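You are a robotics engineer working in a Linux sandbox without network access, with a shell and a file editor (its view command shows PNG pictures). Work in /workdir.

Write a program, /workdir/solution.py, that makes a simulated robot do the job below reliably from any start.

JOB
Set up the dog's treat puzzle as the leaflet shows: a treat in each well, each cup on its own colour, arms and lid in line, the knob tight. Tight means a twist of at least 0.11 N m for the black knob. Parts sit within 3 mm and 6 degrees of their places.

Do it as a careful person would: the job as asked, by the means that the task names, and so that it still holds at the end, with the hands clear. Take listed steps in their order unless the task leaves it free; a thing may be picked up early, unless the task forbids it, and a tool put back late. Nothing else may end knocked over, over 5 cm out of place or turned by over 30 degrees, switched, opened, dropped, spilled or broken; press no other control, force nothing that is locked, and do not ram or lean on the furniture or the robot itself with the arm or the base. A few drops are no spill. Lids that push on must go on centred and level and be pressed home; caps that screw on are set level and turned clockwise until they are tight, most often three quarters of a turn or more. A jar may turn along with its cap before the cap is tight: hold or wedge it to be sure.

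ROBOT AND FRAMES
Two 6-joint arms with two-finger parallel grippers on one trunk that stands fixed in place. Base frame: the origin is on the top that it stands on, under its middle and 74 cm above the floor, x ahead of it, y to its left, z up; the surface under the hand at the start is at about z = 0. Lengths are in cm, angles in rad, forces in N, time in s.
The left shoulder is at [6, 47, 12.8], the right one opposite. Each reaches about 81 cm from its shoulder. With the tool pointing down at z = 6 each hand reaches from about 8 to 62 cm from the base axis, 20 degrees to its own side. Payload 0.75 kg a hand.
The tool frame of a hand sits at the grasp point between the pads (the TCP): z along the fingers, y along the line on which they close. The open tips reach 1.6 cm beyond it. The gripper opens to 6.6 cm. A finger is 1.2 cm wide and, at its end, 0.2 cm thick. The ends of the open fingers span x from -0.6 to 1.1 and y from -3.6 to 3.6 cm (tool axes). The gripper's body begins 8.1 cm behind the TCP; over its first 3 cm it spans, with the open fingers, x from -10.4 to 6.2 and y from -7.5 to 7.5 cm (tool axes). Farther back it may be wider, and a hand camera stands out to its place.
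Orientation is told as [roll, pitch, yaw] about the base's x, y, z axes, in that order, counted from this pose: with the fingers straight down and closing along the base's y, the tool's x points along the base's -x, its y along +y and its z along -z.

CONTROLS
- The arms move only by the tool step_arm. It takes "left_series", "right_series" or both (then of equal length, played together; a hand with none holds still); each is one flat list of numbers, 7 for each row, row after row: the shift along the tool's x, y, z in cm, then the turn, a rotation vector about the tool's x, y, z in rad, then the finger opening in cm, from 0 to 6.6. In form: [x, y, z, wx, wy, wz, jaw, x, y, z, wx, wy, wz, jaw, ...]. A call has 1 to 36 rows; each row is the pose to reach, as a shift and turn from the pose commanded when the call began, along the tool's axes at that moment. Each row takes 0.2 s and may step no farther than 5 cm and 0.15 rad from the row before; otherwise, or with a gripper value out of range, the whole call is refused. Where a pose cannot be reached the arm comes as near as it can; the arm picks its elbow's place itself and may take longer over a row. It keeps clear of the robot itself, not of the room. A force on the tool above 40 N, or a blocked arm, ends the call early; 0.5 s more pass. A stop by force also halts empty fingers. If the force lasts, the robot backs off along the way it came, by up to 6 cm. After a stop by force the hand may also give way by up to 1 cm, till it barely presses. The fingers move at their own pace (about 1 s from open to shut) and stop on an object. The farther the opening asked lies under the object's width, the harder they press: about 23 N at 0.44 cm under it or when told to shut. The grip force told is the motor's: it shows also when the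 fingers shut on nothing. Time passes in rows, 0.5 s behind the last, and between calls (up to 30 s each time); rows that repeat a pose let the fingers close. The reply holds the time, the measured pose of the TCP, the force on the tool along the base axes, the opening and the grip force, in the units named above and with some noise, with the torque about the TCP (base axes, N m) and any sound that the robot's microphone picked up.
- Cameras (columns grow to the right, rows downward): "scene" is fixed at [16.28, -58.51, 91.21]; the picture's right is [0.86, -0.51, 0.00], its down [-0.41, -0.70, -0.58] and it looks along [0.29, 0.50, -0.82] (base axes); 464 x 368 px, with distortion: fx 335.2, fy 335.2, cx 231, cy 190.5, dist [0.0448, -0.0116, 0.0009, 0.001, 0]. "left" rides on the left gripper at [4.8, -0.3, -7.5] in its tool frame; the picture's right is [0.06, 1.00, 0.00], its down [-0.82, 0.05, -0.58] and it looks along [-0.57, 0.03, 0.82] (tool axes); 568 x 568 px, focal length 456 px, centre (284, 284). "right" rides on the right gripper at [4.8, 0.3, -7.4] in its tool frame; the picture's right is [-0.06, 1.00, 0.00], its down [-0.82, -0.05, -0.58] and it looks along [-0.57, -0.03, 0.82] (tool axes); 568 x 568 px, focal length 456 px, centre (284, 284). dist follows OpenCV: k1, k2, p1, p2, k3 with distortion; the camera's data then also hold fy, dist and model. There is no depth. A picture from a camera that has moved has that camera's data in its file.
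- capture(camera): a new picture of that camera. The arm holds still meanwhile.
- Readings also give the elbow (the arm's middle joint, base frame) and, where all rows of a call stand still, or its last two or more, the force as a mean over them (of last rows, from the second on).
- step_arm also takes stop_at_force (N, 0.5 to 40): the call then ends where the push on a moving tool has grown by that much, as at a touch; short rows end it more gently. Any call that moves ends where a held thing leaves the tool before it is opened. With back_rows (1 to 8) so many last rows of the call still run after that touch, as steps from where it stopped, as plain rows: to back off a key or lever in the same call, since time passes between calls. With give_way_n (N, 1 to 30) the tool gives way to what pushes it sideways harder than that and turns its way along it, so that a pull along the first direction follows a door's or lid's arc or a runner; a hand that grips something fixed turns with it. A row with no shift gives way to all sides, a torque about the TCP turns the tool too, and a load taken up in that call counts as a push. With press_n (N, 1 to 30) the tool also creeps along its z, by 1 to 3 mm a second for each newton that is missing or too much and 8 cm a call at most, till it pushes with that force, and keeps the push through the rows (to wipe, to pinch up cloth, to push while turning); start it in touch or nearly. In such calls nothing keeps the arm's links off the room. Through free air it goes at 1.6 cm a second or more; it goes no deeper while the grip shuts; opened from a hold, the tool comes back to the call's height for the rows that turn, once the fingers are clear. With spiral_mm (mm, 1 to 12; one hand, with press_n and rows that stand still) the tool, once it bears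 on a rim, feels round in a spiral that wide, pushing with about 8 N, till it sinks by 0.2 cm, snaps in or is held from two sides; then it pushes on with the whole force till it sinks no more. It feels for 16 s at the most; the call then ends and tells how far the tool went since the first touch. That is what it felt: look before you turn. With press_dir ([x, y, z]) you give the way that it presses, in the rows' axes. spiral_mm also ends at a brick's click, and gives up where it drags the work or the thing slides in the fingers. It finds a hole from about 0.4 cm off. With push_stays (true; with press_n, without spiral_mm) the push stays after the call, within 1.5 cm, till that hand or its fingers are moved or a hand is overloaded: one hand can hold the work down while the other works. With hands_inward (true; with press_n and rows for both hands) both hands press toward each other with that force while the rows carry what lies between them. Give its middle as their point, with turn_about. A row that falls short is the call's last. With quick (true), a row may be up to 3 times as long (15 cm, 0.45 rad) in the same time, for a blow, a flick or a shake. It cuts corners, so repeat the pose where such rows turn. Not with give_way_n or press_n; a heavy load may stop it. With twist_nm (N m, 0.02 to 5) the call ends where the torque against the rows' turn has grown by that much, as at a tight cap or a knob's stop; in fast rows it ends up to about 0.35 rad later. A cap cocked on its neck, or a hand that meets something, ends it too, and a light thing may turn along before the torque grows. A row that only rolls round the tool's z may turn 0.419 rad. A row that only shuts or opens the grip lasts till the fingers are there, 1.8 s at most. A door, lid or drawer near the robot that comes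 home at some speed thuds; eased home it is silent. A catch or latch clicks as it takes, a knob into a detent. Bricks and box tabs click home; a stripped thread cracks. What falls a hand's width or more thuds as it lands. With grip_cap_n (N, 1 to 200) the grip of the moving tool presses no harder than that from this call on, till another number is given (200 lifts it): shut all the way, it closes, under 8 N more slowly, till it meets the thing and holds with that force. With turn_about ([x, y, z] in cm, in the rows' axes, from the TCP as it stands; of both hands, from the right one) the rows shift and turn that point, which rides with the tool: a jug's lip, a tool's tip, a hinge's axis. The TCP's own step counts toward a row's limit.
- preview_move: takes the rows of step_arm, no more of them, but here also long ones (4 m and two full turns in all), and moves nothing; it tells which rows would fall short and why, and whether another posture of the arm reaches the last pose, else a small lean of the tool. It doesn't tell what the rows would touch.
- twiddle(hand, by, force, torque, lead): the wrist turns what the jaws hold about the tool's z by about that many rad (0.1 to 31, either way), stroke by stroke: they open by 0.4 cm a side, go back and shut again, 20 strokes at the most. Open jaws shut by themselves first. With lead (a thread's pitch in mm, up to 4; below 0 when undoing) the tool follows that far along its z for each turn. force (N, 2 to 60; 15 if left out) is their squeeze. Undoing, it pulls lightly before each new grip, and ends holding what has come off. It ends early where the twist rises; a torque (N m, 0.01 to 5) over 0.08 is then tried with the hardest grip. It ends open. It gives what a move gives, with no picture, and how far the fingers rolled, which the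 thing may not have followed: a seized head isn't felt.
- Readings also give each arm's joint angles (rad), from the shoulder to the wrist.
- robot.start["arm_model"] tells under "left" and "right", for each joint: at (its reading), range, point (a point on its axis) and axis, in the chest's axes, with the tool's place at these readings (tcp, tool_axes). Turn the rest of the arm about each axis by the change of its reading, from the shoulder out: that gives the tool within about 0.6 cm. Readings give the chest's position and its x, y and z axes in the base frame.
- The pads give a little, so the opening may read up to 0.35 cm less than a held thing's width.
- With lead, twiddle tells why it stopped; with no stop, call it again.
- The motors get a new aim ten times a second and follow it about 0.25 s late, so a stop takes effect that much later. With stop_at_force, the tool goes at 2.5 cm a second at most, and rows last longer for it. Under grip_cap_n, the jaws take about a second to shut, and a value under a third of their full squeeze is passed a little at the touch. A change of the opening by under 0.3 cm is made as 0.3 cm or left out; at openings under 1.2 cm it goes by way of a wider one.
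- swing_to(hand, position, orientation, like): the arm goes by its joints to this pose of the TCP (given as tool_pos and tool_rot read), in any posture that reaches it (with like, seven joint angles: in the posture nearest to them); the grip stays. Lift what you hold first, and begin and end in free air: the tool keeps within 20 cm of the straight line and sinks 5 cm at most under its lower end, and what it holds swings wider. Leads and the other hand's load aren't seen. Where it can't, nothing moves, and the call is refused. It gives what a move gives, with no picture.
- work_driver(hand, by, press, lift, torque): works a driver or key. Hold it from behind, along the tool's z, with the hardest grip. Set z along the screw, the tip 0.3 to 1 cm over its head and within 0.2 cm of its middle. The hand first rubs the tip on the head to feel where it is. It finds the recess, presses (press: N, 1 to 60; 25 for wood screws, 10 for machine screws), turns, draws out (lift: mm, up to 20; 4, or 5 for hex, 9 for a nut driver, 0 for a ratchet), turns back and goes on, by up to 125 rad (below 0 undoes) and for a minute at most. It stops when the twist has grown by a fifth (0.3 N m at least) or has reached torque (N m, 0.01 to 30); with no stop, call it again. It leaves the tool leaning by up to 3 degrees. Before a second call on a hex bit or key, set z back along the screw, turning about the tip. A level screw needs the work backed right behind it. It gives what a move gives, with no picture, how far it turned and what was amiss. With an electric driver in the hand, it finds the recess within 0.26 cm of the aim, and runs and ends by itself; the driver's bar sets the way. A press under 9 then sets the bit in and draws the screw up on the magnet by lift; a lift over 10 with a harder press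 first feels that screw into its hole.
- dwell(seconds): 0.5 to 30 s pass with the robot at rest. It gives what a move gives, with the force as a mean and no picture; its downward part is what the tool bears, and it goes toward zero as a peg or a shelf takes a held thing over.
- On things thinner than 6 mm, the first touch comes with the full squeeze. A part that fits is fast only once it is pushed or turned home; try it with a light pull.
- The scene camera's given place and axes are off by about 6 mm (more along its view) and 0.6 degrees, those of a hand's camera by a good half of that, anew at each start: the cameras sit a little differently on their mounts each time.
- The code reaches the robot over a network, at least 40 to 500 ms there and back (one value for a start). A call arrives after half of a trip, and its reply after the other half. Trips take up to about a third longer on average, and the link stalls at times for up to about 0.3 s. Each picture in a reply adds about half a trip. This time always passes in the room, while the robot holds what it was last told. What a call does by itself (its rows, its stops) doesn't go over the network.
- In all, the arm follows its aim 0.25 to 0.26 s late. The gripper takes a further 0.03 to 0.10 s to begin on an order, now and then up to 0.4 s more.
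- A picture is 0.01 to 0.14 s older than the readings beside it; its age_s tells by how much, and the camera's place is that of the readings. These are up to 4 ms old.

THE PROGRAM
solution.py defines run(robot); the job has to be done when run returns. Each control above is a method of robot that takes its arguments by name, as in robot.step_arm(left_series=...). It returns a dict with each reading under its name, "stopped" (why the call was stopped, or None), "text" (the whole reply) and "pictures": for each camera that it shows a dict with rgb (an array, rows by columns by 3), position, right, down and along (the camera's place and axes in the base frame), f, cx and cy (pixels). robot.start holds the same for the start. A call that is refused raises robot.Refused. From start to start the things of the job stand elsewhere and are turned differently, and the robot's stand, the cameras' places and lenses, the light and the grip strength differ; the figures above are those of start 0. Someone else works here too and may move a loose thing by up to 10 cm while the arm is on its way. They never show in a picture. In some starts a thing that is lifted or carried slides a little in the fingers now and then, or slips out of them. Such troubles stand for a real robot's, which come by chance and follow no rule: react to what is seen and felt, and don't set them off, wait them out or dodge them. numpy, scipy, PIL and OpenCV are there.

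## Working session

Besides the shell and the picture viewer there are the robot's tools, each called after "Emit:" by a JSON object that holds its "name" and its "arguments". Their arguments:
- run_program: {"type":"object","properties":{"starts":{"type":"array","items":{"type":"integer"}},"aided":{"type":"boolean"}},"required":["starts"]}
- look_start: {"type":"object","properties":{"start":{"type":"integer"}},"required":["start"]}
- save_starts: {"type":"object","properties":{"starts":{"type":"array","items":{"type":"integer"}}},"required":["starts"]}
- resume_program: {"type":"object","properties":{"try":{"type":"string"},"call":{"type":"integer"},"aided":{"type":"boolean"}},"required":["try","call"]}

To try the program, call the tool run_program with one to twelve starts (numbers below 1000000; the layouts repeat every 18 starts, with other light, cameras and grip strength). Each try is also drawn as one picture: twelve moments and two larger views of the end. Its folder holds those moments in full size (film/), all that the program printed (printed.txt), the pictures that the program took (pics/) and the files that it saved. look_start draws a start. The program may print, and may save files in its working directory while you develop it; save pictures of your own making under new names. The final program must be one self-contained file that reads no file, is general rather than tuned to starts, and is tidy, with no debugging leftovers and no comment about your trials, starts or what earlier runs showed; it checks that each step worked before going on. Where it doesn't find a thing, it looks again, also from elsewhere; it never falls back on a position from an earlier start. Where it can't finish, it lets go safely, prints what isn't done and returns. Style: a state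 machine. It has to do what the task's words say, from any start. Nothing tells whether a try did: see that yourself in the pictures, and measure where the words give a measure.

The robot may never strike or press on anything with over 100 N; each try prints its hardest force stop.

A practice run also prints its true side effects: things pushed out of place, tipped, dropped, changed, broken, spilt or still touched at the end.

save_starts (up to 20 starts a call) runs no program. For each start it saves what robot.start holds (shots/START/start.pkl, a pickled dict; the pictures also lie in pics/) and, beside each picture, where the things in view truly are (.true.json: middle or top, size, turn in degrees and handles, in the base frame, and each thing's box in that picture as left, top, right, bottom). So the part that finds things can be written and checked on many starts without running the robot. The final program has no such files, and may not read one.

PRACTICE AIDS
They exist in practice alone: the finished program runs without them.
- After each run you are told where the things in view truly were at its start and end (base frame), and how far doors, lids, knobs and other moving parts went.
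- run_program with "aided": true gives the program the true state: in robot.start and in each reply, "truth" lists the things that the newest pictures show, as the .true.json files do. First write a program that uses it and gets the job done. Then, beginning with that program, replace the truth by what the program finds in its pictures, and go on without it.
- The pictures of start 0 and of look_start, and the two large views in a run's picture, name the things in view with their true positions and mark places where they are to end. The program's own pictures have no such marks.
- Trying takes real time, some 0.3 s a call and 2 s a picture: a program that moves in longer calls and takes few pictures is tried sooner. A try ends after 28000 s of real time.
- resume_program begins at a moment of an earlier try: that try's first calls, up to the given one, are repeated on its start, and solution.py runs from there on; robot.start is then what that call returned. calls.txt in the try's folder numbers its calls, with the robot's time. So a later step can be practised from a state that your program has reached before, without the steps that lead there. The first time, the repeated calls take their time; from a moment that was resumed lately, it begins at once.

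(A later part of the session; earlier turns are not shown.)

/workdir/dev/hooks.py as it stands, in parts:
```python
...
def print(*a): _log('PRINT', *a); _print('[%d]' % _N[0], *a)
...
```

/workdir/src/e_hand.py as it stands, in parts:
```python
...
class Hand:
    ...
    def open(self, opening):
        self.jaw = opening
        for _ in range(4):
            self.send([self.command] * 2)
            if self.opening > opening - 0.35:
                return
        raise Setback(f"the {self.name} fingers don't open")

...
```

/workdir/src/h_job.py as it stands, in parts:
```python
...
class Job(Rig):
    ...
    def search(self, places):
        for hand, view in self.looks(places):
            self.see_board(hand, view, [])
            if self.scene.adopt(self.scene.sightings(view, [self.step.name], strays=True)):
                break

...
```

Emit:
{"name": "run_program", "arguments": {"starts": [100,101,102,103,104,105,106,107,108,109,110,111]}}

```text
start 100: the program ran to its end; ended at 929 s after 629 calls; force stops 0; side effects: none; picture: runs/030_start100/film.png
truly, at the start (base frame, cm): puzzle board middle [32.5, 5.1, 5.2], turned -6.0 degrees; red puzzle cup middle [33.5, -49.9, 1.9], turned -144.0 degrees; yellow puzzle cup middle [22.7, -12.9, 1.9], turned -115.0 degrees; blue puzzle cup middle [53.4, -37.4, 1.9], turned 110.0 degrees; green puzzle cup middle [50.5, -18.2, 1.9], turned -16.0 degrees; orange puzzle arm middle [42.6, 23.9, 1.2], turned 9.0 degrees; teal puzzle arm middle [27.2, 37.0, 1.2], turned -89.0 degrees; purple puzzle lid middle [65.5, 32.1, 0.6], turned 118.0 degrees; round dog treat middle [36.4, -20.6, 1.2], turned -90.0 degrees; round dog treat middle [36.1, -25.9, 1.2], turned -90.0 degrees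; round dog treat middle [36.1, -31.0, 1.2], turned -90.0 degrees; round dog treat middle [35.8, -36.6, 1.2], turned -90.0 degrees; round dog treat middle [41.9, -20.2, 1.2], turned -90.0 degrees; round dog treat middle [41.4, -26.0, 1.2], turned -90.0 degrees; round dog treat middle [41.8, -31.3, 1.2], turned -90.0 degrees; round dog treat middle [41.7, -36.9, 1.2], turned -90.0 degrees
truly, at the end (base frame, cm): puzzle board middle [32.6, 5.0, 5.2], turned -6.0 degrees; red puzzle cup middle [20.5, 0.1, 4.2], turned -64.0 degrees; yellow puzzle cup middle [43.3, -2.3, 4.2], turned -99.0 degrees; blue puzzle cup middle [44.6, 10.0, 4.2], turned -85.0 degrees; green puzzle cup middle [21.7, 12.5, 4.2], turned 72.0 degrees; orange puzzle arm middle [32.6, 5.0, 4.4], turned -6.0 degrees; teal puzzle arm middle [32.6, 5.0, 6.7], turned -6.0 degrees; purple puzzle lid middle [32.6, 5.0, 8.4], turned 174.0 degrees; black knob middle [32.6, 5.0, 10.5], turned -120.0 degrees; steel treat tray middle [38.9, -28.6, 0.5], turned -90.0 degrees
[629] The puzzle is set up.
calls 629 robot time 928.9 real 1765

start 101: the program ran to its end; ended at 1224 s after 694 calls; force stops 0; side effects: none; picture: runs/030_start101/film.png
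truly, at the start (base frame, cm): puzzle board middle [35.6, 5.5, 5.2], turned 60.0 degrees; red puzzle cup middle [27.6, -40.5, 1.9], turned -61.0 degrees; yellow puzzle cup middle [49.1, -47.6, 1.9], turned -154.0 degrees; green puzzle cup middle [28.9, -17.5, 1.9], turned -8.0 degrees; white spacer middle [61.9, 35.9, 0.5], turned 151.0 degrees; orange puzzle arm middle [43.6, 36.2, 1.2], turned -72.0 degrees; teal puzzle arm middle [30.8, 33.4, 1.2], turned -122.0 degrees; purple puzzle lid middle [51.7, 49.4, 0.6], turned 169.0 degrees; round dog treat middle [38.0, -22.2, 1.2], turned -83.0 degrees; round dog treat middle [38.3, -27.4, 1.2], turned -83.0 degrees; round dog treat middle [39.0, -32.5, 1.2], turned -83.0 degrees; round dog treat middle [39.4, -38.1, 1.2], turned -83.0 degrees; round dog treat middle [43.4, -21.1, 1.2], turned -83.0 degrees; round dog treat middle [43.6, -26.8, 1.2], turned -83.0 degrees; round dog treat middle [44.7, -32.0, 1.2], turned -83.0 degrees; round dog treat middle [45.3, -37.7, 1.2], turned -83.0 degrees
truly, at the end (base frame, cm): puzzle board middle [35.6, 5.7, 5.2], turned 60.0 degrees; red puzzle cup middle [35.3, -7.3, 4.2], turned -9.0 degrees; yellow puzzle cup middle [46.7, 12.6, 4.2], turned -20.0 degrees; blue puzzle cup middle [35.8, 18.8, 4.2], turned -44.0 degrees; green puzzle cup middle [24.5, -1.2, 4.2], turned -8.0 degrees; orange puzzle arm middle [35.6, 5.6, 4.4], turned -120.0 degrees; teal puzzle arm middle [35.5, 5.7, 6.7], turned 60.0 degrees; purple puzzle lid middle [35.6, 5.6, 8.4], turned 61.0 degrees; black knob middle [35.6, 5.7, 10.5], turned -157.0 degrees; steel treat tray middle [41.4, -29.7, 0.5], turned -83.0 degrees
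[546] the right hand was stopped: stopped in row 5 (right hand): the held thing left the tool; the commanded pose is now the measured one
[694] The puzzle is set up.
calls 694 robot time 1223.4 real 1980

start 102: the program ran to its end; ended at 1008 s after 606 calls; force stops 0; side effects: none; picture: runs/030_start102/film.png
truly, at the start (base frame, cm): puzzle board middle [34.2, 5.2, 5.2], turned -168.0 degrees; red puzzle cup middle [27.8, -19.7, 1.9], turned 135.0 degrees; yellow puzzle cup middle [63.7, -20.0, 1.9], turned 83.0 degrees; green puzzle cup middle [24.9, -39.7, 1.9], turned 69.0 degrees; white spacer middle [27.3, 56.1, 0.5], turned 22.0 degrees; orange puzzle arm middle [40.6, 34.3, 1.2], turned -66.0 degrees; teal puzzle arm middle [16.3, 27.9, 1.2], turned -143.0 degrees; purple puzzle lid middle [65.4, 40.1, 0.6], turned -170.0 degrees; round dog treat middle [40.0, -18.5, 1.2], turned -86.0 degrees; round dog treat middle [40.1, -23.7, 1.2], turned -86.0 degrees; round dog treat middle [40.4, -28.8, 1.2], turned -86.0 degrees; round dog treat middle [40.6, -34.4, 1.2], turned -86.0 degrees; round dog treat middle [45.5, -17.7, 1.2], turned -86.0 degrees; round dog treat middle [45.4, -23.5, 1.2], turned -86.0 degrees; round dog treat middle [46.2, -28.7, 1.2], turned -86.0 degrees; round dog treat middle [46.5, -34.4, 1.2], turned -86.0 degrees
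truly, at the end (base frame, cm): puzzle board middle [34.2, 5.2, 5.2], turned -168.0 degrees; red puzzle cup middle [44.1, 13.6, 4.2], turned 135.0 degrees; yellow puzzle cup middle [21.7, 8.9, 4.2], turned 87.0 degrees; blue puzzle cup middle [24.2, -3.2, 4.2], turned -166.0 degrees; green puzzle cup middle [46.8, 1.6, 4.2], turned -173.0 degrees; orange puzzle arm middle [34.2, 5.2, 4.4], turned 12.0 degrees; teal puzzle arm middle [34.2, 5.2, 6.7], turned 12.0 degrees; purple puzzle lid middle [34.2, 5.2, 8.4], turned -168.0 degrees; black knob middle [34.2, 5.2, 10.5], turned 102.0 degrees; steel treat tray middle [43.1, -26.2, 0.5], turned -86.0 degrees
[606] The puzzle is set up.
calls 606 robot time 1007.8 real 1809

start 103: the program ran to its end; ended at 273 s after 169 calls; force stops 0; side effects: none; picture: runs/030_start103/film.png
truly, at the start (base frame, cm): puzzle board middle [36.8, 1.0, 5.2], turned 69.0 degrees; red puzzle cup middle [21.2, -42.3, 1.9], turned 91.0 degrees; yellow puzzle cup middle [11.5, -30.8, 1.9], turned 113.0 degrees; blue puzzle cup middle [20.8, -32.2, 1.9], turned -178.0 degrees; green puzzle cup middle [29.0, -29.7, 1.9], turned -70.0 degrees; white spacer middle [40.6, 23.7, 0.5], turned -66.0 degrees; orange puzzle arm middle [13.8, 26.0, 1.2], turned 54.0 degrees; teal puzzle arm middle [37.8, 35.5, 1.2], turned 33.0 degrees; purple puzzle lid middle [26.4, 54.9, 0.6], turned -177.0 degrees; round dog treat middle [40.5, -24.6, 1.2], turned -90.0 degrees; round dog treat middle [40.2, -29.8, 1.2], turned -90.0 degrees; round dog treat middle [40.2, -34.9, 1.2], turned -90.0 degrees; round dog treat middle [40.0, -40.6, 1.2], turned -90.0 degrees; round dog treat middle [46.0, -24.1, 1.2], turned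 -90.0 degrees; round dog treat middle [45.5, -29.9, 1.2], turned -90.0 degrees; round dog treat middle [46.0, -35.2, 1.2], turned -90.0 degrees
truly, at the end (base frame, cm): puzzle board middle [36.8, 1.0, 5.2], turned 69.0 degrees; red puzzle cup middle [21.2, -42.3, 1.9], turned 91.0 degrees; yellow puzzle cup middle [11.5, -30.8, 1.9], turned 113.0 degrees; blue puzzle cup middle [20.8, -32.2, 1.9], turned -178.0 degrees; green puzzle cup middle [29.0, -29.7, 1.9], turned -70.0 degrees; white spacer middle [36.8, 1.0, 2.8], turned -89.0 degrees; orange puzzle arm middle [6.9, 23.8, 1.2], turned 54.0 degrees; teal puzzle arm middle [37.8, 35.5, 1.2], turned 33.0 degrees; purple puzzle lid middle [26.4, 54.9, 0.6], turned -177.0 degrees; round dog treat middle [40.5, -24.6, 1.2], turned -90.0 degrees; round dog treat middle [40.2, -29.8, 1.2], turned -90.0 degrees; round dog treat middle [40.2, -34.9, 1.2], turned -90.0 degrees; round dog treat middle [40.0, -40.6, 1.2], turned -90.0 degrees; round dog treat middle [46.0, -24.1, 1.2], turned -90.0 degrees; round dog treat middle [45.5, -29.9, 1.2], turned -90.0 degrees; round dog treat middle [46.0, -35.2, 1.2], turned -90.0 degrees
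[87] the orange arm isn't where it was
[168] no orange arm can be found
[169] Not done: orange arm on the post; treat in the orange arm; treat in the orange arm; teal arm on the post; treat in the teal arm; treat in the teal arm; lid on the post; knob on the post; treat in the red well; treat in the yellow well; treat in the blue well; treat in the green well; red cup on its colour; yellow cup on its colour; blue cup on its colour; green cup on its colour; knob tight
calls 169 robot time 272.5 real 340

start 104: the program ran to its end; ended at 1020 s after 678 calls; force stops 0; side effects: none; picture: runs/030_start104/film.png
truly, at the start (base frame, cm): puzzle board middle [27.9, 9.5, 5.2], turned 165.0 degrees; red puzzle cup middle [52.6, -41.2, 1.9], turned 12.0 degrees; yellow puzzle cup middle [22.1, -18.4, 1.9], turned 96.0 degrees; blue puzzle cup middle [53.2, -24.2, 1.9], turned 107.0 degrees; green puzzle cup middle [31.5, -45.1, 1.9], turned 129.0 degrees; white spacer middle [54.9, 46.1, 0.5], turned 85.0 degrees; orange puzzle arm middle [31.9, 35.2, 1.2], turned -108.0 degrees; teal puzzle arm middle [26.0, 59.7, 1.2], turned -91.0 degrees; purple puzzle lid middle [45.9, 38.9, 0.6], turned -90.0 degrees; round dog treat middle [38.2, -14.4, 1.2], turned -94.0 degrees; round dog treat middle [37.6, -19.6, 1.2], turned -94.0 degrees; round dog treat middle [37.3, -24.7, 1.2], turned -94.0 degrees; round dog treat middle [36.7, -30.3, 1.2], turned -94.0 degrees; round dog treat middle [43.8, -14.3, 1.2], turned -94.0 degrees; round dog treat middle [42.9, -20.1, 1.2], turned -94.0 degrees; round dog treat middle [43.0, -25.4, 1.2], turned -94.0 degrees
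truly, at the end (base frame, cm): puzzle board middle [27.9, 9.5, 5.2], turned 165.0 degrees; red puzzle cup middle [40.7, 12.6, 4.2], turned 72.0 degrees; yellow puzzle cup middle [18.5, 18.4, 4.2], turned 105.0 degrees; blue puzzle cup middle [15.2, 6.4, 4.2], turned 145.0 degrees; green puzzle cup middle [37.5, 0.6, 4.2], turned -148.0 degrees; orange puzzle arm middle [28.0, 9.5, 4.4], turned -15.0 degrees; teal puzzle arm middle [27.9, 9.5, 6.7], turned 165.0 degrees; purple puzzle lid middle [27.9, 9.5, 8.4], turned 166.0 degrees; black knob middle [27.9, 9.5, 10.5], turned -73.0 degrees; steel treat tray middle [40.3, -22.5, 0.5], turned -94.0 degrees
[288] the knob doesn't go down
[508] the right hand doesn't come to rest where it should
[519] the right hand doesn't come to rest where it should
[530] the right hand doesn't come to rest where it should
[678] The puzzle is set up.
calls 678 robot time 1019.5 real 1828

start 105: the program ran to its end; ended at 933 s after 584 calls; force stops 0; side effects: none; picture: runs/030_start105/film.png
truly, at the start (base frame, cm): puzzle board middle [28.1, -5.9, 5.2], turned 149.0 degrees; red puzzle cup middle [21.4, -29.0, 1.9], turned -42.0 degrees; yellow puzzle cup middle [51.0, -11.1, 1.9], turned 105.0 degrees; blue puzzle cup middle [23.7, -50.8, 1.9], turned 67.0 degrees; green puzzle cup middle [19.1, -37.6, 1.9], turned -78.0 degrees; white spacer middle [43.6, 15.1, 0.5], turned -1.0 degrees; orange puzzle arm middle [45.9, 24.5, 1.2], turned 9.0 degrees; teal puzzle arm middle [24.8, 20.8, 1.2], turned -78.0 degrees; purple puzzle lid middle [42.0, 46.4, 0.6], turned 121.0 degrees; round dog treat middle [49.4, -33.3, 1.2], turned -103.0 degrees; round dog treat middle [47.9, -38.3, 1.2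], turned -103.0 degrees; round dog treat middle [46.9, -43.3, 1.2], turned -103.0 degrees; round dog treat middle [45.4, -48.7, 1.2], turned -103.0 degrees; round dog treat middle [54.9, -34.1, 1.2], turned -103.0 degrees; round dog treat middle [53.2, -39.6, 1.2], turned -103.0 degrees; round dog treat middle [52.4, -44.8, 1.2], turned -103.0 degrees
truly, at the end (base frame, cm): puzzle board middle [28.1, -6.0, 5.2], turned 149.0 degrees; red puzzle cup middle [41.1, -6.5, 4.2], turned -58.0 degrees; yellow puzzle cup middle [21.3, 5.2, 4.2], turned 159.0 degrees; blue puzzle cup middle [15.1, -5.3, 4.2], turned 126.0 degrees; green puzzle cup middle [34.8, -17.1, 4.2], turned -52.0 degrees; orange puzzle arm middle [28.0, -5.9, 4.4], turned -30.0 degrees; teal puzzle arm middle [28.1, -6.0, 6.7], turned -30.0 degrees; purple puzzle lid middle [28.1, -5.9, 8.4], turned 152.0 degrees; black knob middle [28.1, -6.0, 10.5], turned -157.0 degrees; steel treat tray middle [50.1, -41.6, 0.5], turned -103.0 degrees
[275] the knob doesn't go down
[584] The puzzle is set up.
calls 584 robot time 933.2 real 1824

start 106: the program ran to its end; ended at 1131 s after 621 calls; force stops 0; side effects: none; picture: runs/030_start106/film.png
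truly, at the start (base frame, cm): puzzle board middle [28.2, 2.3, 5.2], turned -88.0 degrees; red puzzle cup middle [58.5, -27.8, 1.9], turned -1.0 degrees; yellow puzzle cup middle [46.2, -2.2, 1.9], turned 173.0 degrees; blue puzzle cup middle [38.1, -53.2, 1.9], turned -146.0 degrees; green puzzle cup middle [19.2, -32.8, 1.9], turned 19.0 degrees; white spacer middle [27.1, 54.1, 0.5], turned -21.0 degrees; orange puzzle arm middle [37.8, 47.0, 1.2], turned 93.0 degrees; teal puzzle arm middle [16.5, 31.0, 1.2], turned 11.0 degrees; purple puzzle lid middle [51.7, 31.1, 0.6], turned -172.0 degrees; round dog treat middle [41.1, -23.6, 1.2], turned -112.0 degrees; round dog treat middle [38.8, -28.3, 1.2], turned -112.0 degrees; round dog treat middle [37.0, -33.0, 1.2], turned -112.0 degrees; round dog treat middle [34.6, -38.1, 1.2], turned -112.0 degrees; round dog treat middle [46.4, -25.2, 1.2], turned -112.0 degrees; round dog treat middle [43.8, -30.4, 1.2], turned -112.0 degrees; round dog treat middle [42.2, -35.4, 1.2], turned -112.0 degrees
truly, at the end (base frame, cm): puzzle board middle [28.2, 2.3, 5.2], turned -88.0 degrees; red puzzle cup middle [21.5, 13.7, 4.2], turned -20.0 degrees; yellow puzzle cup middle [22.4, -9.3, 4.2], turned 162.0 degrees; blue puzzle cup middle [34.8, -9.0, 4.2], turned -158.0 degrees; green puzzle cup middle [34.0, 14.0, 4.2], turned 59.0 degrees; orange puzzle arm middle [28.2, 2.3, 4.4], turned 92.0 degrees; teal puzzle arm middle [28.2, 2.2, 6.7], turned -88.0 degrees; purple puzzle lid middle [28.2, 2.2, 8.4], turned 92.0 degrees; black knob middle [28.2, 2.3, 10.5], turned 131.0 degrees; steel treat tray middle [40.4, -31.8, 0.5], turned -112.0 degrees
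[621] The puzzle is set up.
calls 621 robot time 1130.7 real 1956

start 107: the program ran to its end; ended at 637 s after 351 calls; force stops 0; side effects: none; picture: runs/030_start107/film.png
truly, at the start (base frame, cm): puzzle board middle [20.4, -2.2, 5.2], turned 76.0 degrees; red puzzle cup middle [19.5, -24.8, 1.9], turned 111.0 degrees; blue puzzle cup middle [64.8, -27.7, 1.9], turned -171.0 degrees; green puzzle cup middle [28.5, -38.9, 1.9], turned -76.0 degrees; white spacer middle [29.3, 38.1, 0.5], turned 114.0 degrees; orange puzzle arm middle [41.5, 13.1, 1.2], turned -124.0 degrees; teal puzzle arm middle [35.0, 25.2, 1.2], turned -179.0 degrees; purple puzzle lid middle [53.6, 33.8, 0.6], turned -103.0 degrees; round dog treat middle [40.7, -26.6, 1.2], turned -86.0 degrees; round dog treat middle [40.8, -31.8, 1.2], turned -86.0 degrees; round dog treat middle [41.2, -36.9, 1.2], turned -86.0 degrees; round dog treat middle [41.4, -42.5, 1.2], turned -86.0 degrees; round dog treat middle [46.1, -25.7, 1.2], turned -86.0 degrees; round dog treat middle [46.1, -31.5, 1.2], turned -86.0 degrees; round dog treat middle [47.0, -36.7, 1.2], turned -86.0 degrees; round dog treat middle [47.3, -42.4, 1.2], turned -86.0 degrees
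truly, at the end (base frame, cm): puzzle board middle [20.0, 5.1, 5.2], turned 76.0 degrees; red puzzle cup middle [19.5, -24.8, 1.9], turned 111.0 degrees; yellow puzzle cup middle [46.4, -9.4, 1.9], turned 25.0 degrees; blue puzzle cup middle [64.8, -27.7, 1.9], turned -171.0 degrees; green puzzle cup middle [28.5, -38.9, 1.9], turned -76.0 degrees; orange puzzle arm middle [20.0, 5.1, 4.4], turned -103.0 degrees; teal puzzle arm middle [20.0, 5.1, 6.7], turned 76.0 degrees; purple puzzle lid middle [20.1, 5.1, 8.4], turned 76.0 degrees; round dog treat middle [46.1, -25.7, 1.2], turned -86.0 degrees; round dog treat middle [46.1, -31.5, 1.2], turned -86.0 degrees; round dog treat middle [47.0, -36.7, 1.2], turned -86.0 degrees; round dog treat middle [47.3, -42.4, 1.2], turned -86.0 degrees; black knob middle [20.0, 5.1, 10.5], turned -56.0 degrees; steel treat tray middle [43.8, -34.3, 0.5], turned -86.0 degrees
[350] no hand can bring the treat in the red well
[351] Not done: treat in the red well; treat in the yellow well; treat in the blue well; treat in the green well; red cup on its colour; yellow cup on its colour; blue cup on its colour; green cup on its colour
calls 351 robot time 636.4 real 1429

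start 108: the program ran to its end; ended at 604 s after 382 calls; force stops 0; side effects: dp knob on the floor; picture: runs/030_start108/film.png
truly, at the start (base frame, cm): puzzle board middle [39.9, -3.3, 5.2], turned -89.0 degrees; red puzzle cup middle [18.7, -11.1, 1.9], turned 32.0 degrees; yellow puzzle cup middle [70.4, -34.1, 1.9], turned 169.0 degrees; blue puzzle cup middle [20.4, -31.6, 1.9], turned -76.0 degrees; green puzzle cup middle [31.0, -28.9, 1.9], turned -37.0 degrees; white spacer middle [25.1, 37.0, 0.5], turned -103.0 degrees; orange puzzle arm middle [21.5, 20.1, 1.2], turned 86.0 degrees; teal puzzle arm middle [32.5, 25.7, 1.2], turned -122.0 degrees; purple puzzle lid middle [51.6, 37.0, 0.6], turned 64.0 degrees; round dog treat middle [43.4, -28.4, 1.2], turned -87.0 degrees; round dog treat middle [43.3, -33.7, 1.2], turned -87.0 degrees; round dog treat middle [43.7, -38.8, 1.2], turned -87.0 degrees; round dog treat middle [43.8, -44.4, 1.2], turned -87.0 degrees; round dog treat middle [48.8, -27.7, 1.2], turned -87.0 degrees; round dog treat middle [48.7, -33.4, 1.2], turned -87.0 degrees; round dog treat middle [49.4, -38.7, 1.2], turned -87.0 degrees
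truly, at the end (base frame, cm): puzzle board middle [39.9, -3.3, 5.2], turned -89.0 degrees; red puzzle cup middle [18.7, -11.1, 1.9], turned 32.0 degrees; yellow puzzle cup middle [70.4, -34.1, 1.9], turned 169.0 degrees; blue puzzle cup middle [20.4, -31.6, 1.9], turned -76.0 degrees; green puzzle cup middle [31.0, -28.9, 1.9], turned -37.0 degrees; orange puzzle arm middle [39.9, -3.3, 4.4], turned 90.0 degrees; teal puzzle arm middle [40.0, -3.3, 6.7], turned -89.0 degrees; purple puzzle lid middle [40.0, -3.3, 8.4], turned -90.0 degrees; round dog treat middle [48.7, -33.4, 1.2], turned -87.0 degrees; round dog treat middle [49.4, -38.7, 1.2], turned -87.0 degrees; round dog treat middle [49.7, -44.4, 1.2], turned -87.0 degrees; steel treat tray middle [46.3, -36.2, 0.5], turned -87.0 degrees
[298] the knob doesn't sit on the post
[381] no knob can be found
[382] Not done: knob on the post; treat in the red well; treat in the yellow well; treat in the blue well; treat in the green well; red cup on its colour; yellow cup on its colour; blue cup on its colour; green cup on its colour; knob tight
calls 382 robot time 604.2 real 867

start 109: the program ran to its end; ended at 840 s after 602 calls; force stops 0; side effects: none; picture: runs/030_start109/film.png
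truly, at the start (base frame, cm): puzzle board middle [31.6, -3.6, 5.2], turned 136.0 degrees; red puzzle cup middle [46.5, -60.6, 1.9], turned 146.0 degrees; yellow puzzle cup middle [22.0, -40.0, 1.9], turned -116.0 degrees; blue puzzle cup middle [25.5, -48.5, 1.9], turned 99.0 degrees; green puzzle cup middle [34.1, -29.5, 1.9], turned -80.0 degrees; white spacer middle [36.1, 48.1, 0.5], turned -139.0 degrees; orange puzzle arm middle [43.0, 23.0, 1.2], turned -90.0 degrees; teal puzzle arm middle [30.8, 19.7, 1.2], turned 173.0 degrees; purple puzzle lid middle [17.1, 32.5, 0.6], turned -124.0 degrees; round dog treat middle [43.5, -28.1, 1.2], turned -90.0 degrees; round dog treat middle [43.2, -33.4, 1.2], turned -90.0 degrees; round dog treat middle [43.2, -38.5, 1.2], turned -90.0 degrees; round dog treat middle [43.0, -44.1, 1.2], turned -90.0 degrees; round dog treat middle [49.0, -27.7, 1.2], turned -90.0 degrees; round dog treat middle [48.6, -33.5, 1.2], turned -90.0 degrees; round dog treat middle [49.0, -38.7, 1.2], turned -90.0 degrees
truly, at the end (base frame, cm): puzzle board middle [31.6, -3.6, 5.2], turned 136.0 degrees; red puzzle cup middle [44.1, -7.2, 4.2], turned -150.0 degrees; yellow puzzle cup middle [27.7, 8.9, 4.2], turned 139.0 degrees; blue puzzle cup middle [19.0, -0.1, 4.2], turned 148.0 degrees; green puzzle cup middle [35.6, -16.0, 4.2], turned -50.0 degrees; orange puzzle arm middle [31.6, -3.6, 4.4], turned -43.0 degrees; teal puzzle arm middle [31.6, -3.6, 6.7], turned 136.0 degrees; purple puzzle lid middle [31.6, -3.6, 8.4], turned 136.0 degrees; black knob middle [31.6, -3.6, 10.5], turned 131.0 degrees; steel treat tray middle [46.0, -36.1, 0.5], turned -90.0 degrees
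[103] the left hand doesn't come to rest where it should
[459] the treat has moved
[464] the treat isn't where it was
[602] The puzzle is set up.
calls 602 robot time 839.7 real 1654

start 110: the program ran to its end; ended at 933 s after 650 calls; force stops 0; side effects: none; picture: runs/030_start110/film.png
truly, at the start (base frame, cm): puzzle board middle [35.0, 0.0, 5.2], turned -90.0 degrees; red puzzle cup middle [24.0, -53.9, 1.9], turned 122.0 degrees; yellow puzzle cup middle [13.1, -9.9, 1.9], turned -77.0 degrees; orange puzzle arm middle [42.5, 26.6, 1.2], turned -85.0 degrees; teal puzzle arm middle [25.9, 25.2, 1.2], turned 162.0 degrees; purple puzzle lid middle [20.7, 44.0, 0.6], turned 54.0 degrees; round dog treat middle [40.5, -24.6, 1.2], turned -90.0 degrees; round dog treat middle [40.2, -29.8, 1.2], turned -90.0 degrees; round dog treat middle [40.2, -34.9, 1.2], turned -90.0 degrees; round dog treat middle [40.0, -40.6, 1.2], turned -90.0 degrees; round dog treat middle [46.0, -24.1, 1.2], turned -90.0 degrees; round dog treat middle [45.5, -29.9, 1.2], turned -90.0 degrees; round dog treat middle [46.0, -35.2, 1.2], turned -90.0 degrees; round dog treat middle [45.9, -40.8, 1.2], turned -90.0 degrees; black knob middle [48.2, 43.4, 1.4], turned -170.0 degrees; steel treat tray middle [43.0, -32.5, 0.5], turned -90.0 degrees
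truly, at the end (base frame, cm): puzzle board middle [35.0, 0.0, 5.2], turned -90.0 degrees; red puzzle cup middle [28.8, 11.4, 4.2], turned -118.0 degrees; yellow puzzle cup middle [28.8, -11.6, 4.2], turned -84.0 degrees; blue puzzle cup middle [41.2, -11.6, 4.2], turned 56.0 degrees; green puzzle cup middle [41.2, 11.5, 4.2], turned -164.0 degrees; orange puzzle arm middle [35.1, 0.0, 4.4], turned -90.0 degrees; teal puzzle arm middle [35.0, 0.1, 6.7], turned 90.0 degrees; purple puzzle lid middle [35.0, -0.1, 8.4], turned -90.0 degrees; black knob middle [35.0, 0.0, 10.5], turned 136.0 degrees; steel treat tray middle [43.0, -32.5, 0.5], turned -90.0 degrees; dog treat tin middle [65.0, -54.0, 6.5], turned -115.0 degrees
[650] The puzzle is set up.
calls 650 robot time 933.4 real 1738

start 111: the program ran to its end; ended at 1012 s after 648 calls; force stops 0; side effects: none; picture: runs/030_start111/film.png
truly, at the start (base frame, cm): puzzle board middle [34.5, -8.6, 5.2], turned 12.0 degrees; red puzzle cup middle [38.1, -58.4, 1.9], turned -63.0 degrees; yellow puzzle cup middle [17.8, -29.2, 1.9], turned 107.0 degrees; blue puzzle cup middle [29.7, -35.3, 1.9], turned 124.0 degrees; green puzzle cup middle [27.9, -47.2, 1.9], turned 128.0 degrees; white spacer middle [55.1, 26.5, 0.5], turned 4.0 degrees; orange puzzle arm middle [43.4, 16.5, 1.2], turned 16.0 degrees; teal puzzle arm middle [20.6, 24.1, 1.2], turned 68.0 degrees; purple puzzle lid middle [48.5, 46.4, 0.6], turned 155.0 degrees; round dog treat middle [44.8, -28.9, 1.2], turned -89.0 degrees; round dog treat middle [44.6, -34.1, 1.2], turned -89.0 degrees; round dog treat middle [44.7, -39.3, 1.2], turned -89.0 degrees; round dog treat middle [44.6, -44.9, 1.2], turned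 -89.0 degrees; round dog treat middle [50.3, -28.4, 1.2], turned -89.0 degrees; round dog treat middle [49.9, -34.2, 1.2], turned -89.0 degrees; round dog treat middle [50.5, -39.4, 1.2], turned -89.0 degrees
truly, at the end (base frame, cm): puzzle board middle [34.5, -8.6, 5.2], turned 12.0 degrees; red puzzle cup middle [24.6, -17.2, 4.2], turned 15.0 degrees; blue puzzle cup middle [44.4, -0.1, 4.2], turned 148.0 degrees; green puzzle cup middle [22.0, -4.9, 4.2], turned -100.0 degrees; orange puzzle arm middle [34.6, -8.6, 4.4], turned -168.0 degrees; teal puzzle arm middle [34.5, -8.6, 6.7], turned 12.0 degrees; purple puzzle lid middle [34.5, -8.6, 8.4], turned 12.0 degrees; round dog treat middle [22.1, -4.9, 3.1], turned -57.0 degrees; round dog treat middle [44.6, -0.1, 3.1], turned -53.0 degrees; round dog treat middle [47.0, -12.3, 3.1], turned -103.0 degrees; round dog treat middle [24.7, -17.2, 3.1], turned -32.0 degrees; black knob middle [34.5, -8.6, 10.5], turned 136.0 degrees; steel treat tray middle [47.4, -36.8, 0.5], turned -89.0 degrees
[594] the right hand doesn't come to rest where it should
[648] The puzzle is set up.
calls 648 robot time 1011.6 real 1781
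```

View /workdir/runs/030_start111/film.png

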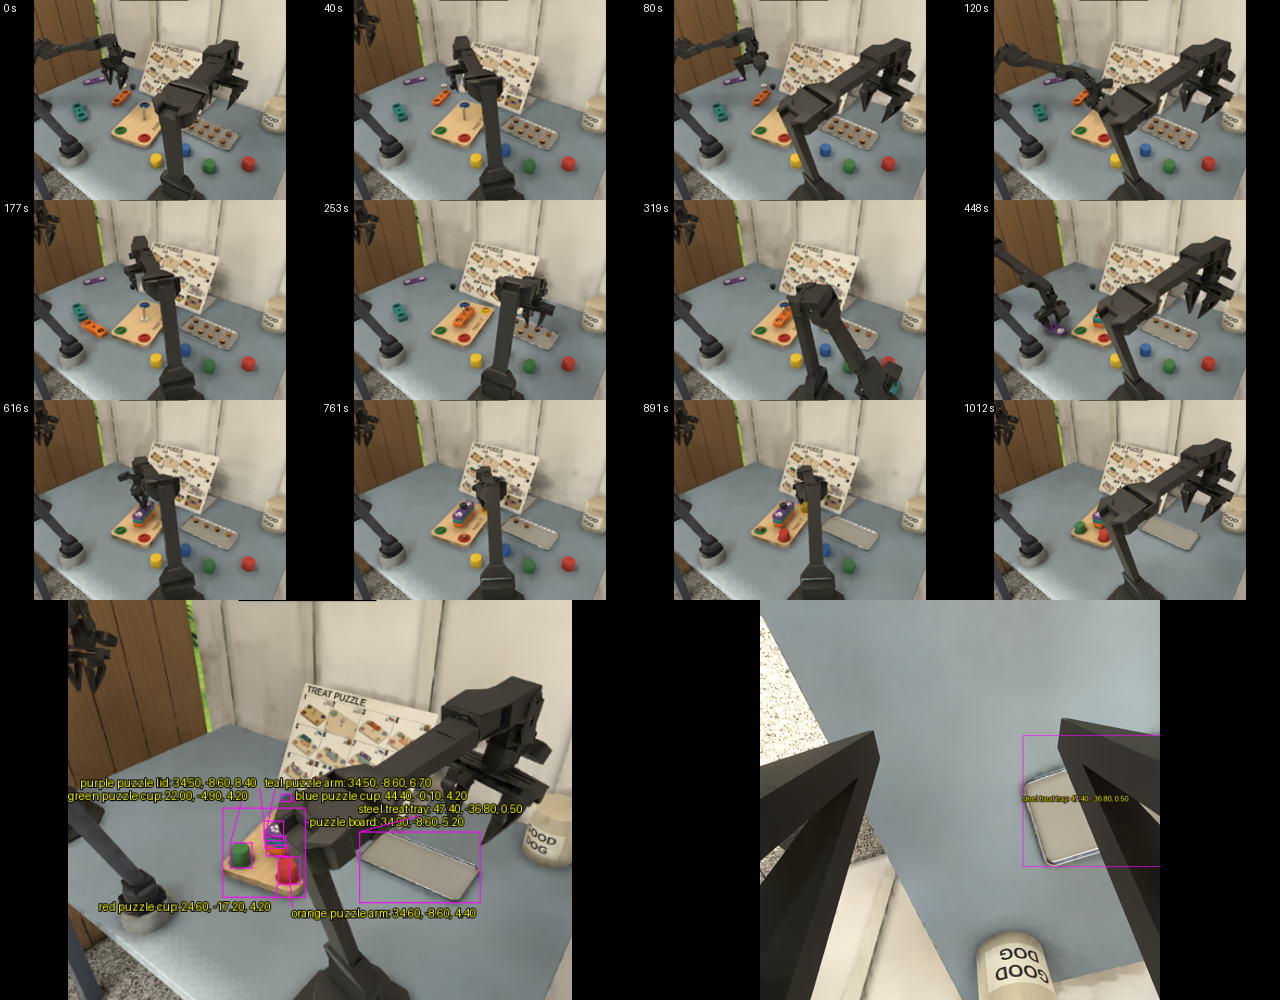

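```bash
cd /workdir; awk '$1>=275 && $1<=310' runs/030_start108/log.txt | cut -c1-220; ls runs/030_start108
```

```text
 275     nudge z 3.58 miss [-0.07 -0.03  0.27] ang 0.5 
 275   settle n=1 [-0.07 -0.03  0.27] bias [ 2. -2. -6.  3.  3.  7.]
 276     nudge z 2.08 miss [-0.08  0.06  0.14] ang 0.4 
 277     nudge z 1.48 miss [-0.03  0.09 -0.03] ang 0.5 
 277   settle n=1 [-0.03  0.09 -0.03] bias [ 2. -4. -6.  3.  6.  4.]
 278   jaw (15.0,) 3.2 calls 1 tips 0.97
 280   load seen 0.65 match 1.00 d [-0.05  0.02  0.26] [-0. -0.  0.] at [0.51 0.02 2.75] open 3.2
 280 CARRY  
 283   load seen 0.65 match 1.00 d [-0.03 -0.01  0.05] [-0. -0.  0.] at [0.48 0.01 2.8 ] open 3.2
 283   board left OK seen 0.20 match 0.98 tw [ 0.04  0.12 -0.04] [-0.2  0.  -0.1] slack 0.032 strain 2 [39.57 -3.23] -89.5
 283   inspect lid seen 0.31 match 1.00 off [0.03 0.03 0.08] yaw -0.5 +-0.1
 283   inspect teal arm seen 0.06 match 1.00 off [-0.    0.04  0.  ] yaw -0.0 +-0.2
 283   inspect orange arm seen 0.05 match 1.00 off [0.01 0.02 0.  ] yaw -0.3 +-0.2
 283 LOWER  left yaw -0.98 tilt 0.36 along 0.0 cost 0.02 spot None
 284     nudge z 11.60 miss [ 0.07 -0.09  0.03] ang 0.6 
 285   load seen 0.65 match 1.00 d [-0.01  0.    0.02] [-0. -0.  0.] at [0.47 0.01 2.82] open 3.2
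 285   board left OK seen 0.14 match 1.00 tw [-0.02 -0.    0.01] [ 0.   0.1 -0. ] slack 0.034 strain 0 [39.54 -3.24] -89.5
 285   inspect lid seen 0.28 match 1.00 off [-0.    0.01  0.1 ] yaw -0.5 +-0.1
 285   inspect teal arm seen 0.09 match 1.00 off [-0.    0.03  0.  ] yaw 0.2 +-0.2
 285   inspect orange arm seen 0.08 match 1.00 off [0.01 0.02 0.01] yaw -0.5 +-0.2
 286     nudge z 10.75 miss [-0.01 -0.05 -0.08] ang 0.7 
 286   settle n=1 [-0.01 -0.05 -0.08] bias [  4.  -0. -12.   3.   6.   0.]
 286 INSERT  
 287     nudge z 9.75 miss [-0.1   0.08 -0.5 ] ang 0.8 T
 288     nudge z 9.45 miss [-0.19  0.22 -0.76] ang 1.1 T
 289     nudge z 9.25 miss [-0.23  0.35 -0.87] ang 1.4 T
 289 RELEASE  
 290   jaw (4.7,) 4.69 calls 1 tips 10.30
 291    TEXT step_arm heard: thud, thud
 291 CHECK  
 292   board left OK seen 0.35 match 1.00 tw [ 0.04  0.04 -0.04] [-0.1  0.1  0.1] slack 0.020 strain 1 [39.55 -3.22] -89.5
 292   inspect lid seen 0.32 match 1.00 off [0.06 0.05 0.08] yaw -0.5 +-0.1
 292   inspect teal arm seen 0.00 match 1.00 off [-0.  0.  0.] yaw 0.8 +-0.7
 292   inspect orange arm seen 0.03 match 1.00 off [0.   0.01 0.  ] yaw -0.4 +-0.2
 292   inspect knob seen 1.00 match 0.18 off [0.39 0.9  0.01] yaw 33.2 +-21.4
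 294   board left OK seen 0.61 match 1.00 tw [ 0.09  0.01 -0.06] [-0.1  0.1 -0.1] slack 0.011 strain 2 [39.59 -3.24] -89.6
 294   inspect lid seen 0.66 match 1.00 off [-0.02  0.05  0.09] yaw -0.5 +-0.1
 294   inspect teal arm seen 0.25 match 1.00 off [-0.08  0.08 -0.  ] yaw -0.0 +-0.2
 294   inspect orange arm seen 0.25 match 1.00 off [-0.01  0.04  0.01] yaw -0.7 +-0.2
 294   inspect knob seen 1.00 match 0.23 off [ 0.3   0.29 -0.04] yaw 33.2 +-24.1
 296   board left OK seen 0.45 match 1.00 tw [-0.01  0.11 -0.01] [-0.1  0.   0. ] slack 0.013 strain 1 [39.58 -3.19] -89.6
 296   inspect lid seen 0.39 match 1.00 off [-0.05  0.06  0.03] yaw -0.5 +-0.1
 296   inspect teal arm seen 0.22 match 1.00 off [-0.05  0.05 -0.01] yaw -0.1 +-0.1
 296   inspect orange arm seen 0.21 match 1.00 off [0.   0.03 0.02] yaw -0.8 +-0.1
 296   inspect knob seen 0.00 match 0.00 off [0.35 0.22 0.  ] yaw 33.2 +-57.3
 298   board left OK seen 0.55 match 0.99 tw [ 0.05 -0.01 -0.03] [-0.1  0.   0. ] slack 0.011 strain 1 [39.61 -3.21] -89.6
 298   inspect lid seen 0.56 match 1.00 off [0.   0.04 0.05] yaw -0.7 +-0.1
 298   inspect teal arm seen 0.08 match 1.00 off [-0.05  0.01 -0.01] yaw -1.0 +-0.3
 298   inspect orange arm seen 0.07 match 1.00 off [ 0.01  0.01 -0.  ] yaw -1.4 +-0.4
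 298   inspect knob seen 0.30 match 0.33 off [0.73 0.15 0.07] yaw 33.2 +-21.5
 298 PRINT the knob doesn't sit on the post
 298 RECOVER  
 300 NEXT_STEP  
 300 LOCATE knob on the post 
 304   board right OK seen 0.61 match 0.97 tw [-0.06 -0.08 -0.07] [-0.  -0.1  0.1] slack 0.015 strain 2 [39.61 -3.23] -89.5
 306   board right OK seen 0.30 match 1.00 tw [-0.11  0.11 -0.05] [-0.2 -0.2 -0.1] slack 0.023 strain 3 [39.6  -3.24] -89.6
 308   board right OK seen 0.59 match 1.00 tw [ 0.08 -0.09  0.05] [0.  0.1 0.1] slack 0.017 strain 1 [39.61 -3.27] -89.5
 310   board right OK seen 0.47 match 1.00 tw [-0.07  0.02  0.01] [ 0.1 -0.1 -0.2] slack 0.010 strain 1 [39.59 -3.26] -89.6
calls.txt
film
film.png
log.pkl
log.txt
pics
printed.txt
solution.py
```

```bash
cd /workdir; cat > dev/knobins.py <<'E'
import sys,glob,re
for r in sorted(sum([glob.glob('/workdir/runs/%s*'%a) for a in sys.argv[1:]],[])):
    try: L=open(r+'/log.txt').read().split('\n')
    except: continue
    on=False; out=[]
    for i,l in enumerate(L):
        if 'LOCATE' in l: on='knob' in l
        if on and ' LOWER' in l:
            s=l.split('LOWER')[1].strip()[:32]; j=i+1; seq=[]; ins=False
            while j<len(L) and not re.search('PRINT|NEXT_STEP',L[j]):
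                if 'settle' in L[j] and not ins: pre=re.search(r'\[.*?\]',L[j]).group(0)
                if 'INSERT' in L[j]: ins=True
                m=re.search(r'nudge z (\S+) miss \[(.*?)\]',L[j])
                if m and ins:
                    v=[float(x) for x in m.group(2).split()]; seq.append('%.2f(%.2f,%.2f)'%(float(m.group(1))-v[2],v[0],v[1]))
                if 'inspect knob' in L[j] and ins: seq.append('| '+L[j].split('knob')[1][:48]); break
                j+=1
            print(r[-13:].lstrip('s/'),l.split()[0],s,pre,' '.join(seq),L[j][5:40] if 'PRINT' in L[j] else '')
E
python3 dev/knobins.py 02 030 | cut -c1-250
```

```text
ns/022_start0 330 left yaw -0.98 tilt 0.36 along 0 [ 0.12 -0.02 -0.21] 9.82(-0.04,0.04) |  seen 0.60 match 1.00 off [-0.08 -0.03  0.08] ya 
022_start14 262 left yaw -1.04 tilt 0.00 along 0 [-0.05  0.06  0.08] 10.18(-0.10,0.14) 10.12(-0.09,0.19) 9.79(0.03,0.00) |  seen 1.00 match 0.98 off [ 0.05 -0.    0.04] ya 
022_start16 275 left yaw -1.10 tilt 0.00 along 0 [ 0.06 -0.05  0.02] 10.21(-0.01,0.07) 10.15(-0.04,0.15) 10.07(-0.08,0.24) |  seen 1.00 match 1.00 off [-0.04 -0.01  0.06] ya 
ns/022_start3 342 left yaw -1.11 tilt 0.48 along 0 [-0.03 -0.03 -0.07] 9.86(-0.06,0.06) |  seen 0.50 match 1.00 off [-0.04  0.1   0.08] ya 
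ns/022_start5 296 left yaw -0.93 tilt 0.00 along 0 [-0.02 -0.01  0.07] 10.11(-0.11,0.11) 9.91(-0.06,0.04) |  seen 1.00 match 1.00 off [-0.    0.03  0.06] ya 
ns/022_start9 333 left yaw -1.18 tilt 0.48 along 0 [ 0.02 -0.03 -0.13] 9.74(-0.01,0.10) |  seen 0.52 match 1.00 off [-0.07  0.11  0.03] ya 
024_start10 289 left yaw -1.01 tilt 0.00 along 0 [0.01 0.02 0.15] 10.19(-0.02,0.10) 10.04(0.00,0.03) 9.93(0.03,-0.06) |  seen 1.00 match 1.00 off [-0.04  0.01  0.07] ya 
024_start12 271 left yaw -0.96 tilt 0.00 along 0 [-0.    0.01 -0.07] 9.93(0.04,0.01) |  seen 1.00 match 1.00 off [ 0.02 -0.03  0.06] ya 
024_start13 259 left yaw -0.98 tilt 0.36 along 0 [-0.02  0.    0.05] 9.85(-0.07,-0.03) |  seen 0.67 match 1.00 off [0.03 0.04 0.08] yaw 5 
024_start14 282 left yaw -1.04 tilt 0.00 along 0 [ 0.01 -0.04  0.06] 10.16(-0.07,0.12) 9.91(-0.02,-0.02) |  seen 1.00 match 0.98 off [ 0.04 -0.    0.06] ya 
024_start15 266 left yaw -1.17 tilt 0.24 along 0 [-0.02  0.02  0.01] 10.18(-0.02,-0.01) 9.91(-0.10,0.10) |  seen 1.00 match 1.00 off [ 0.12 -0.06  0.12] ya 
024_start17 269 left yaw -1.28 tilt 0.00 along 0 [ 0.03  0.04 -0.05] 10.32(0.02,0.19) 9.94(0.02,0.07) |  seen 1.00 match 1.00 off [ 0.07 -0.01  0.06] ya 
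ns/024_start2 307 left yaw -1.02 tilt 0.12 along 0 [-0.05 -0.03 -0.06] 10.33(-0.17,0.16) 10.27(-0.22,0.26) |  seen 1.00 match 1.00 off [-0.05 -0.05  0.09] ya 
ns/024_start4 289 left yaw -1.06 tilt 0.24 along 0 [-0.04 -0.02  0.03] 9.89(-0.02,-0.06) |  seen 1.00 match 1.00 off [-0.01  0.04  0.08] ya 
ns/024_start7 290 left yaw -1.01 tilt 0.12 along 0 [ 0.03  0.05 -0.16] 10.33(-0.08,0.15) 10.24(-0.08,0.17) 10.12(-0.01,0.10) |  seen 1.00 match 1.00 off [ 0.02 -0.03  0.08] ya 
ns/024_start8 291 left yaw -0.95 tilt 0.00 along 0 [-0.06 -0.04  0.02] 10.28(-0.19,0.10) 10.14(-0.27,0.21) 10.12(-0.25,0.20) PRINT the knob doesn't go down
ns/024_start8 302 left yaw -0.95 tilt 0.00 along 0 [-0.   -0.01  0.09] 10.08(0.01,-0.03) 9.88(0.08,-0.10) |  seen 1.00 match 1.00 off [-0.04 -0.    0.09] ya 
ns/024_start9 324 left yaw -1.18 tilt 0.48 along 0 [-0.    0.01  0.05] 9.87(0.04,-0.04) |  seen 0.48 match 1.00 off [-0.06  0.07  0.06] ya 
ns/029_start1 338 left yaw -1.11 tilt 0.24 along 0 [-0.05  0.03  0.24] 10.36(-0.17,0.27) 10.31(-0.21,0.37) |  seen 1.00 match 0.80 off [-0.86  0.22  0.06] ya 
ns/029_start1 368 right yaw 1.05 tilt 0.00 along 0 [ 0.05 -0.03  0.04] 9.75(-0.06,0.13) |  seen 1.00 match 0.12 off [-0.21  0.19  0.  ] ya 
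ns/029_start1 425 right yaw 1.05 tilt 0.00 along 0 [-0.04  0.06 -0.06] 9.93(0.02,0.05) |  seen 1.00 match 1.00 off [0.02 0.03 0.06] yaw - 
029_start11 328 left yaw -0.95 tilt 0.00 along 0 [-0.01  0.08 -0.16] 10.24(0.04,0.02) 10.22(0.01,0.10) 9.93(0.06,0.00) |  seen 1.00 match 1.00 off [0.01 0.   0.06] yaw 6 
029_start16 360 left yaw -1.10 tilt 0.00 along 0 [ 0.05 -0.02 -0.13] 10.12(-0.01,0.01) 10.00(0.02,-0.06) 9.98(0.01,-0.06) |  seen 1.00 match 1.00 off [-0.05 -0.01  0.06] ya 
ns/029_start3 389 left yaw -1.11 tilt 0.48 along 0 [ 0.01 -0.03 -0.02] 9.85(-0.06,0.07) |  seen 0.52 match 1.00 off [0.   0.03 0.06] yaw - 
ns/029_start5 349 left yaw -0.94 tilt 0.00 along 0 [ 0.07 -0.01  0.19] 9.99(-0.02,0.08) |  seen 1.00 match 0.03 off [-0.07 -0.05 -0.  ] ya 
ns/029_start6 333 left yaw -0.94 tilt 0.00 along 0 [ 0.08  0.01 -0.05] 10.27(0.01,-0.05) 9.87(-0.13,0.07) |  seen 1.00 match 1.00 off [ 0.03 -0.01  0.07] ya 
030_start100 263 left yaw -1.01 tilt 0.00 along 0 [ 0.03 -0.06  0.06] 10.18(-0.08,0.15) 9.90(-0.03,0.02) |  seen 1.00 match 1.00 off [-0.02 -0.02  0.04] ya 
030_start101 271 left yaw -0.95 tilt 0.00 along 0 [-0.02  0.05 -0.05] 10.03(0.11,-0.09) 10.03(0.11,-0.08) 10.02(0.11,-0.09) |  seen 1.00 match 1.00 off [0.04 0.03 0.1 ] yaw 6 
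030_start102 269 left yaw -0.97 tilt 0.00 along 0 [ 0.02 -0.07  0.03] 10.34(-0.15,0.11) 9.90(0.01,0.01) |  seen 1.00 match 1.00 off [ 0.03 -0.05  0.09] ya 
030_start104 275 left yaw -1.04 tilt 0.00 along 0 [ 0.07 -0.04 -0.04] 10.28(-0.04,0.10) 10.17(-0.05,0.15) 10.13(-0.07,0.15) PRINT the knob doesn't go down
030_start104 292 left yaw -1.04 tilt 0.00 along 0 [-0.02 -0.    0.08] 10.16(-0.04,0.06) 9.90(0.05,0.02) |  seen 1.00 match 1.00 off [ 0.05 -0.02  0.07] ya 
030_start105 268 left yaw -1.17 tilt 0.24 along 0 [-0.07 -0.01  0.02] 10.25(-0.10,0.01) 10.24(-0.11,0.00) 10.21(-0.16,0.08) PRINT the knob doesn't go down
030_start105 279 left yaw -1.17 tilt 0.24 along 0 [-0.02  0.02 -0.04] 10.15(-0.08,0.07) 9.88(-0.09,0.03) |  seen 0.90 match 1.00 off [ 0.11 -0.06  0.09] ya 
030_start106 279 left yaw -1.10 tilt 0.00 along 0 [0.01 0.05 0.11] 10.32(-0.01,0.11) 10.22(-0.06,0.17) 9.95(-0.02,0.10) |  seen 1.00 match 1.00 off [-0.02 -0.01  0.07] ya 
030_start107 260 left yaw -1.24 tilt 0.00 along 0 [ 0.05  0.01 -0.  ] 10.24(-0.01,0.21) 9.93(-0.01,0.02) |  seen 1.00 match 1.00 off [ 0.05 -0.01  0.07] ya 
030_start108 283 left yaw -0.98 tilt 0.36 along 0 [-0.01 -0.05 -0.08] 10.25(-0.10,0.08) 10.21(-0.19,0.22) 10.12(-0.23,0.35) |  seen 1.00 match 0.18 off [0.39 0.9  0.01] yaw 3 
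030_start109 284 left yaw -1.11 tilt 0.24 along 0 [-0.01  0.03  0.08] 9.91(-0.01,0.04) |  seen 0.83 match 1.00 off [ 0.07 -0.02  0.07] ya 
030_start110 284 left yaw -1.02 tilt 0.12 along 0 [-0.01  0.07 -0.21] 10.37(-0.01,0.17) 10.36(-0.01,0.15) |  seen 1.00 match 1.00 off [-0.08 -0.02  0.13] ya 
030_start111 346 left yaw -1.11 tilt 0.48 along 0 [-0.04 -0.01 -0.03] 9.86(0.02,0.03) |  seen 0.82 match 1.00 off [-0.03  0.09  0.06] ya 
```

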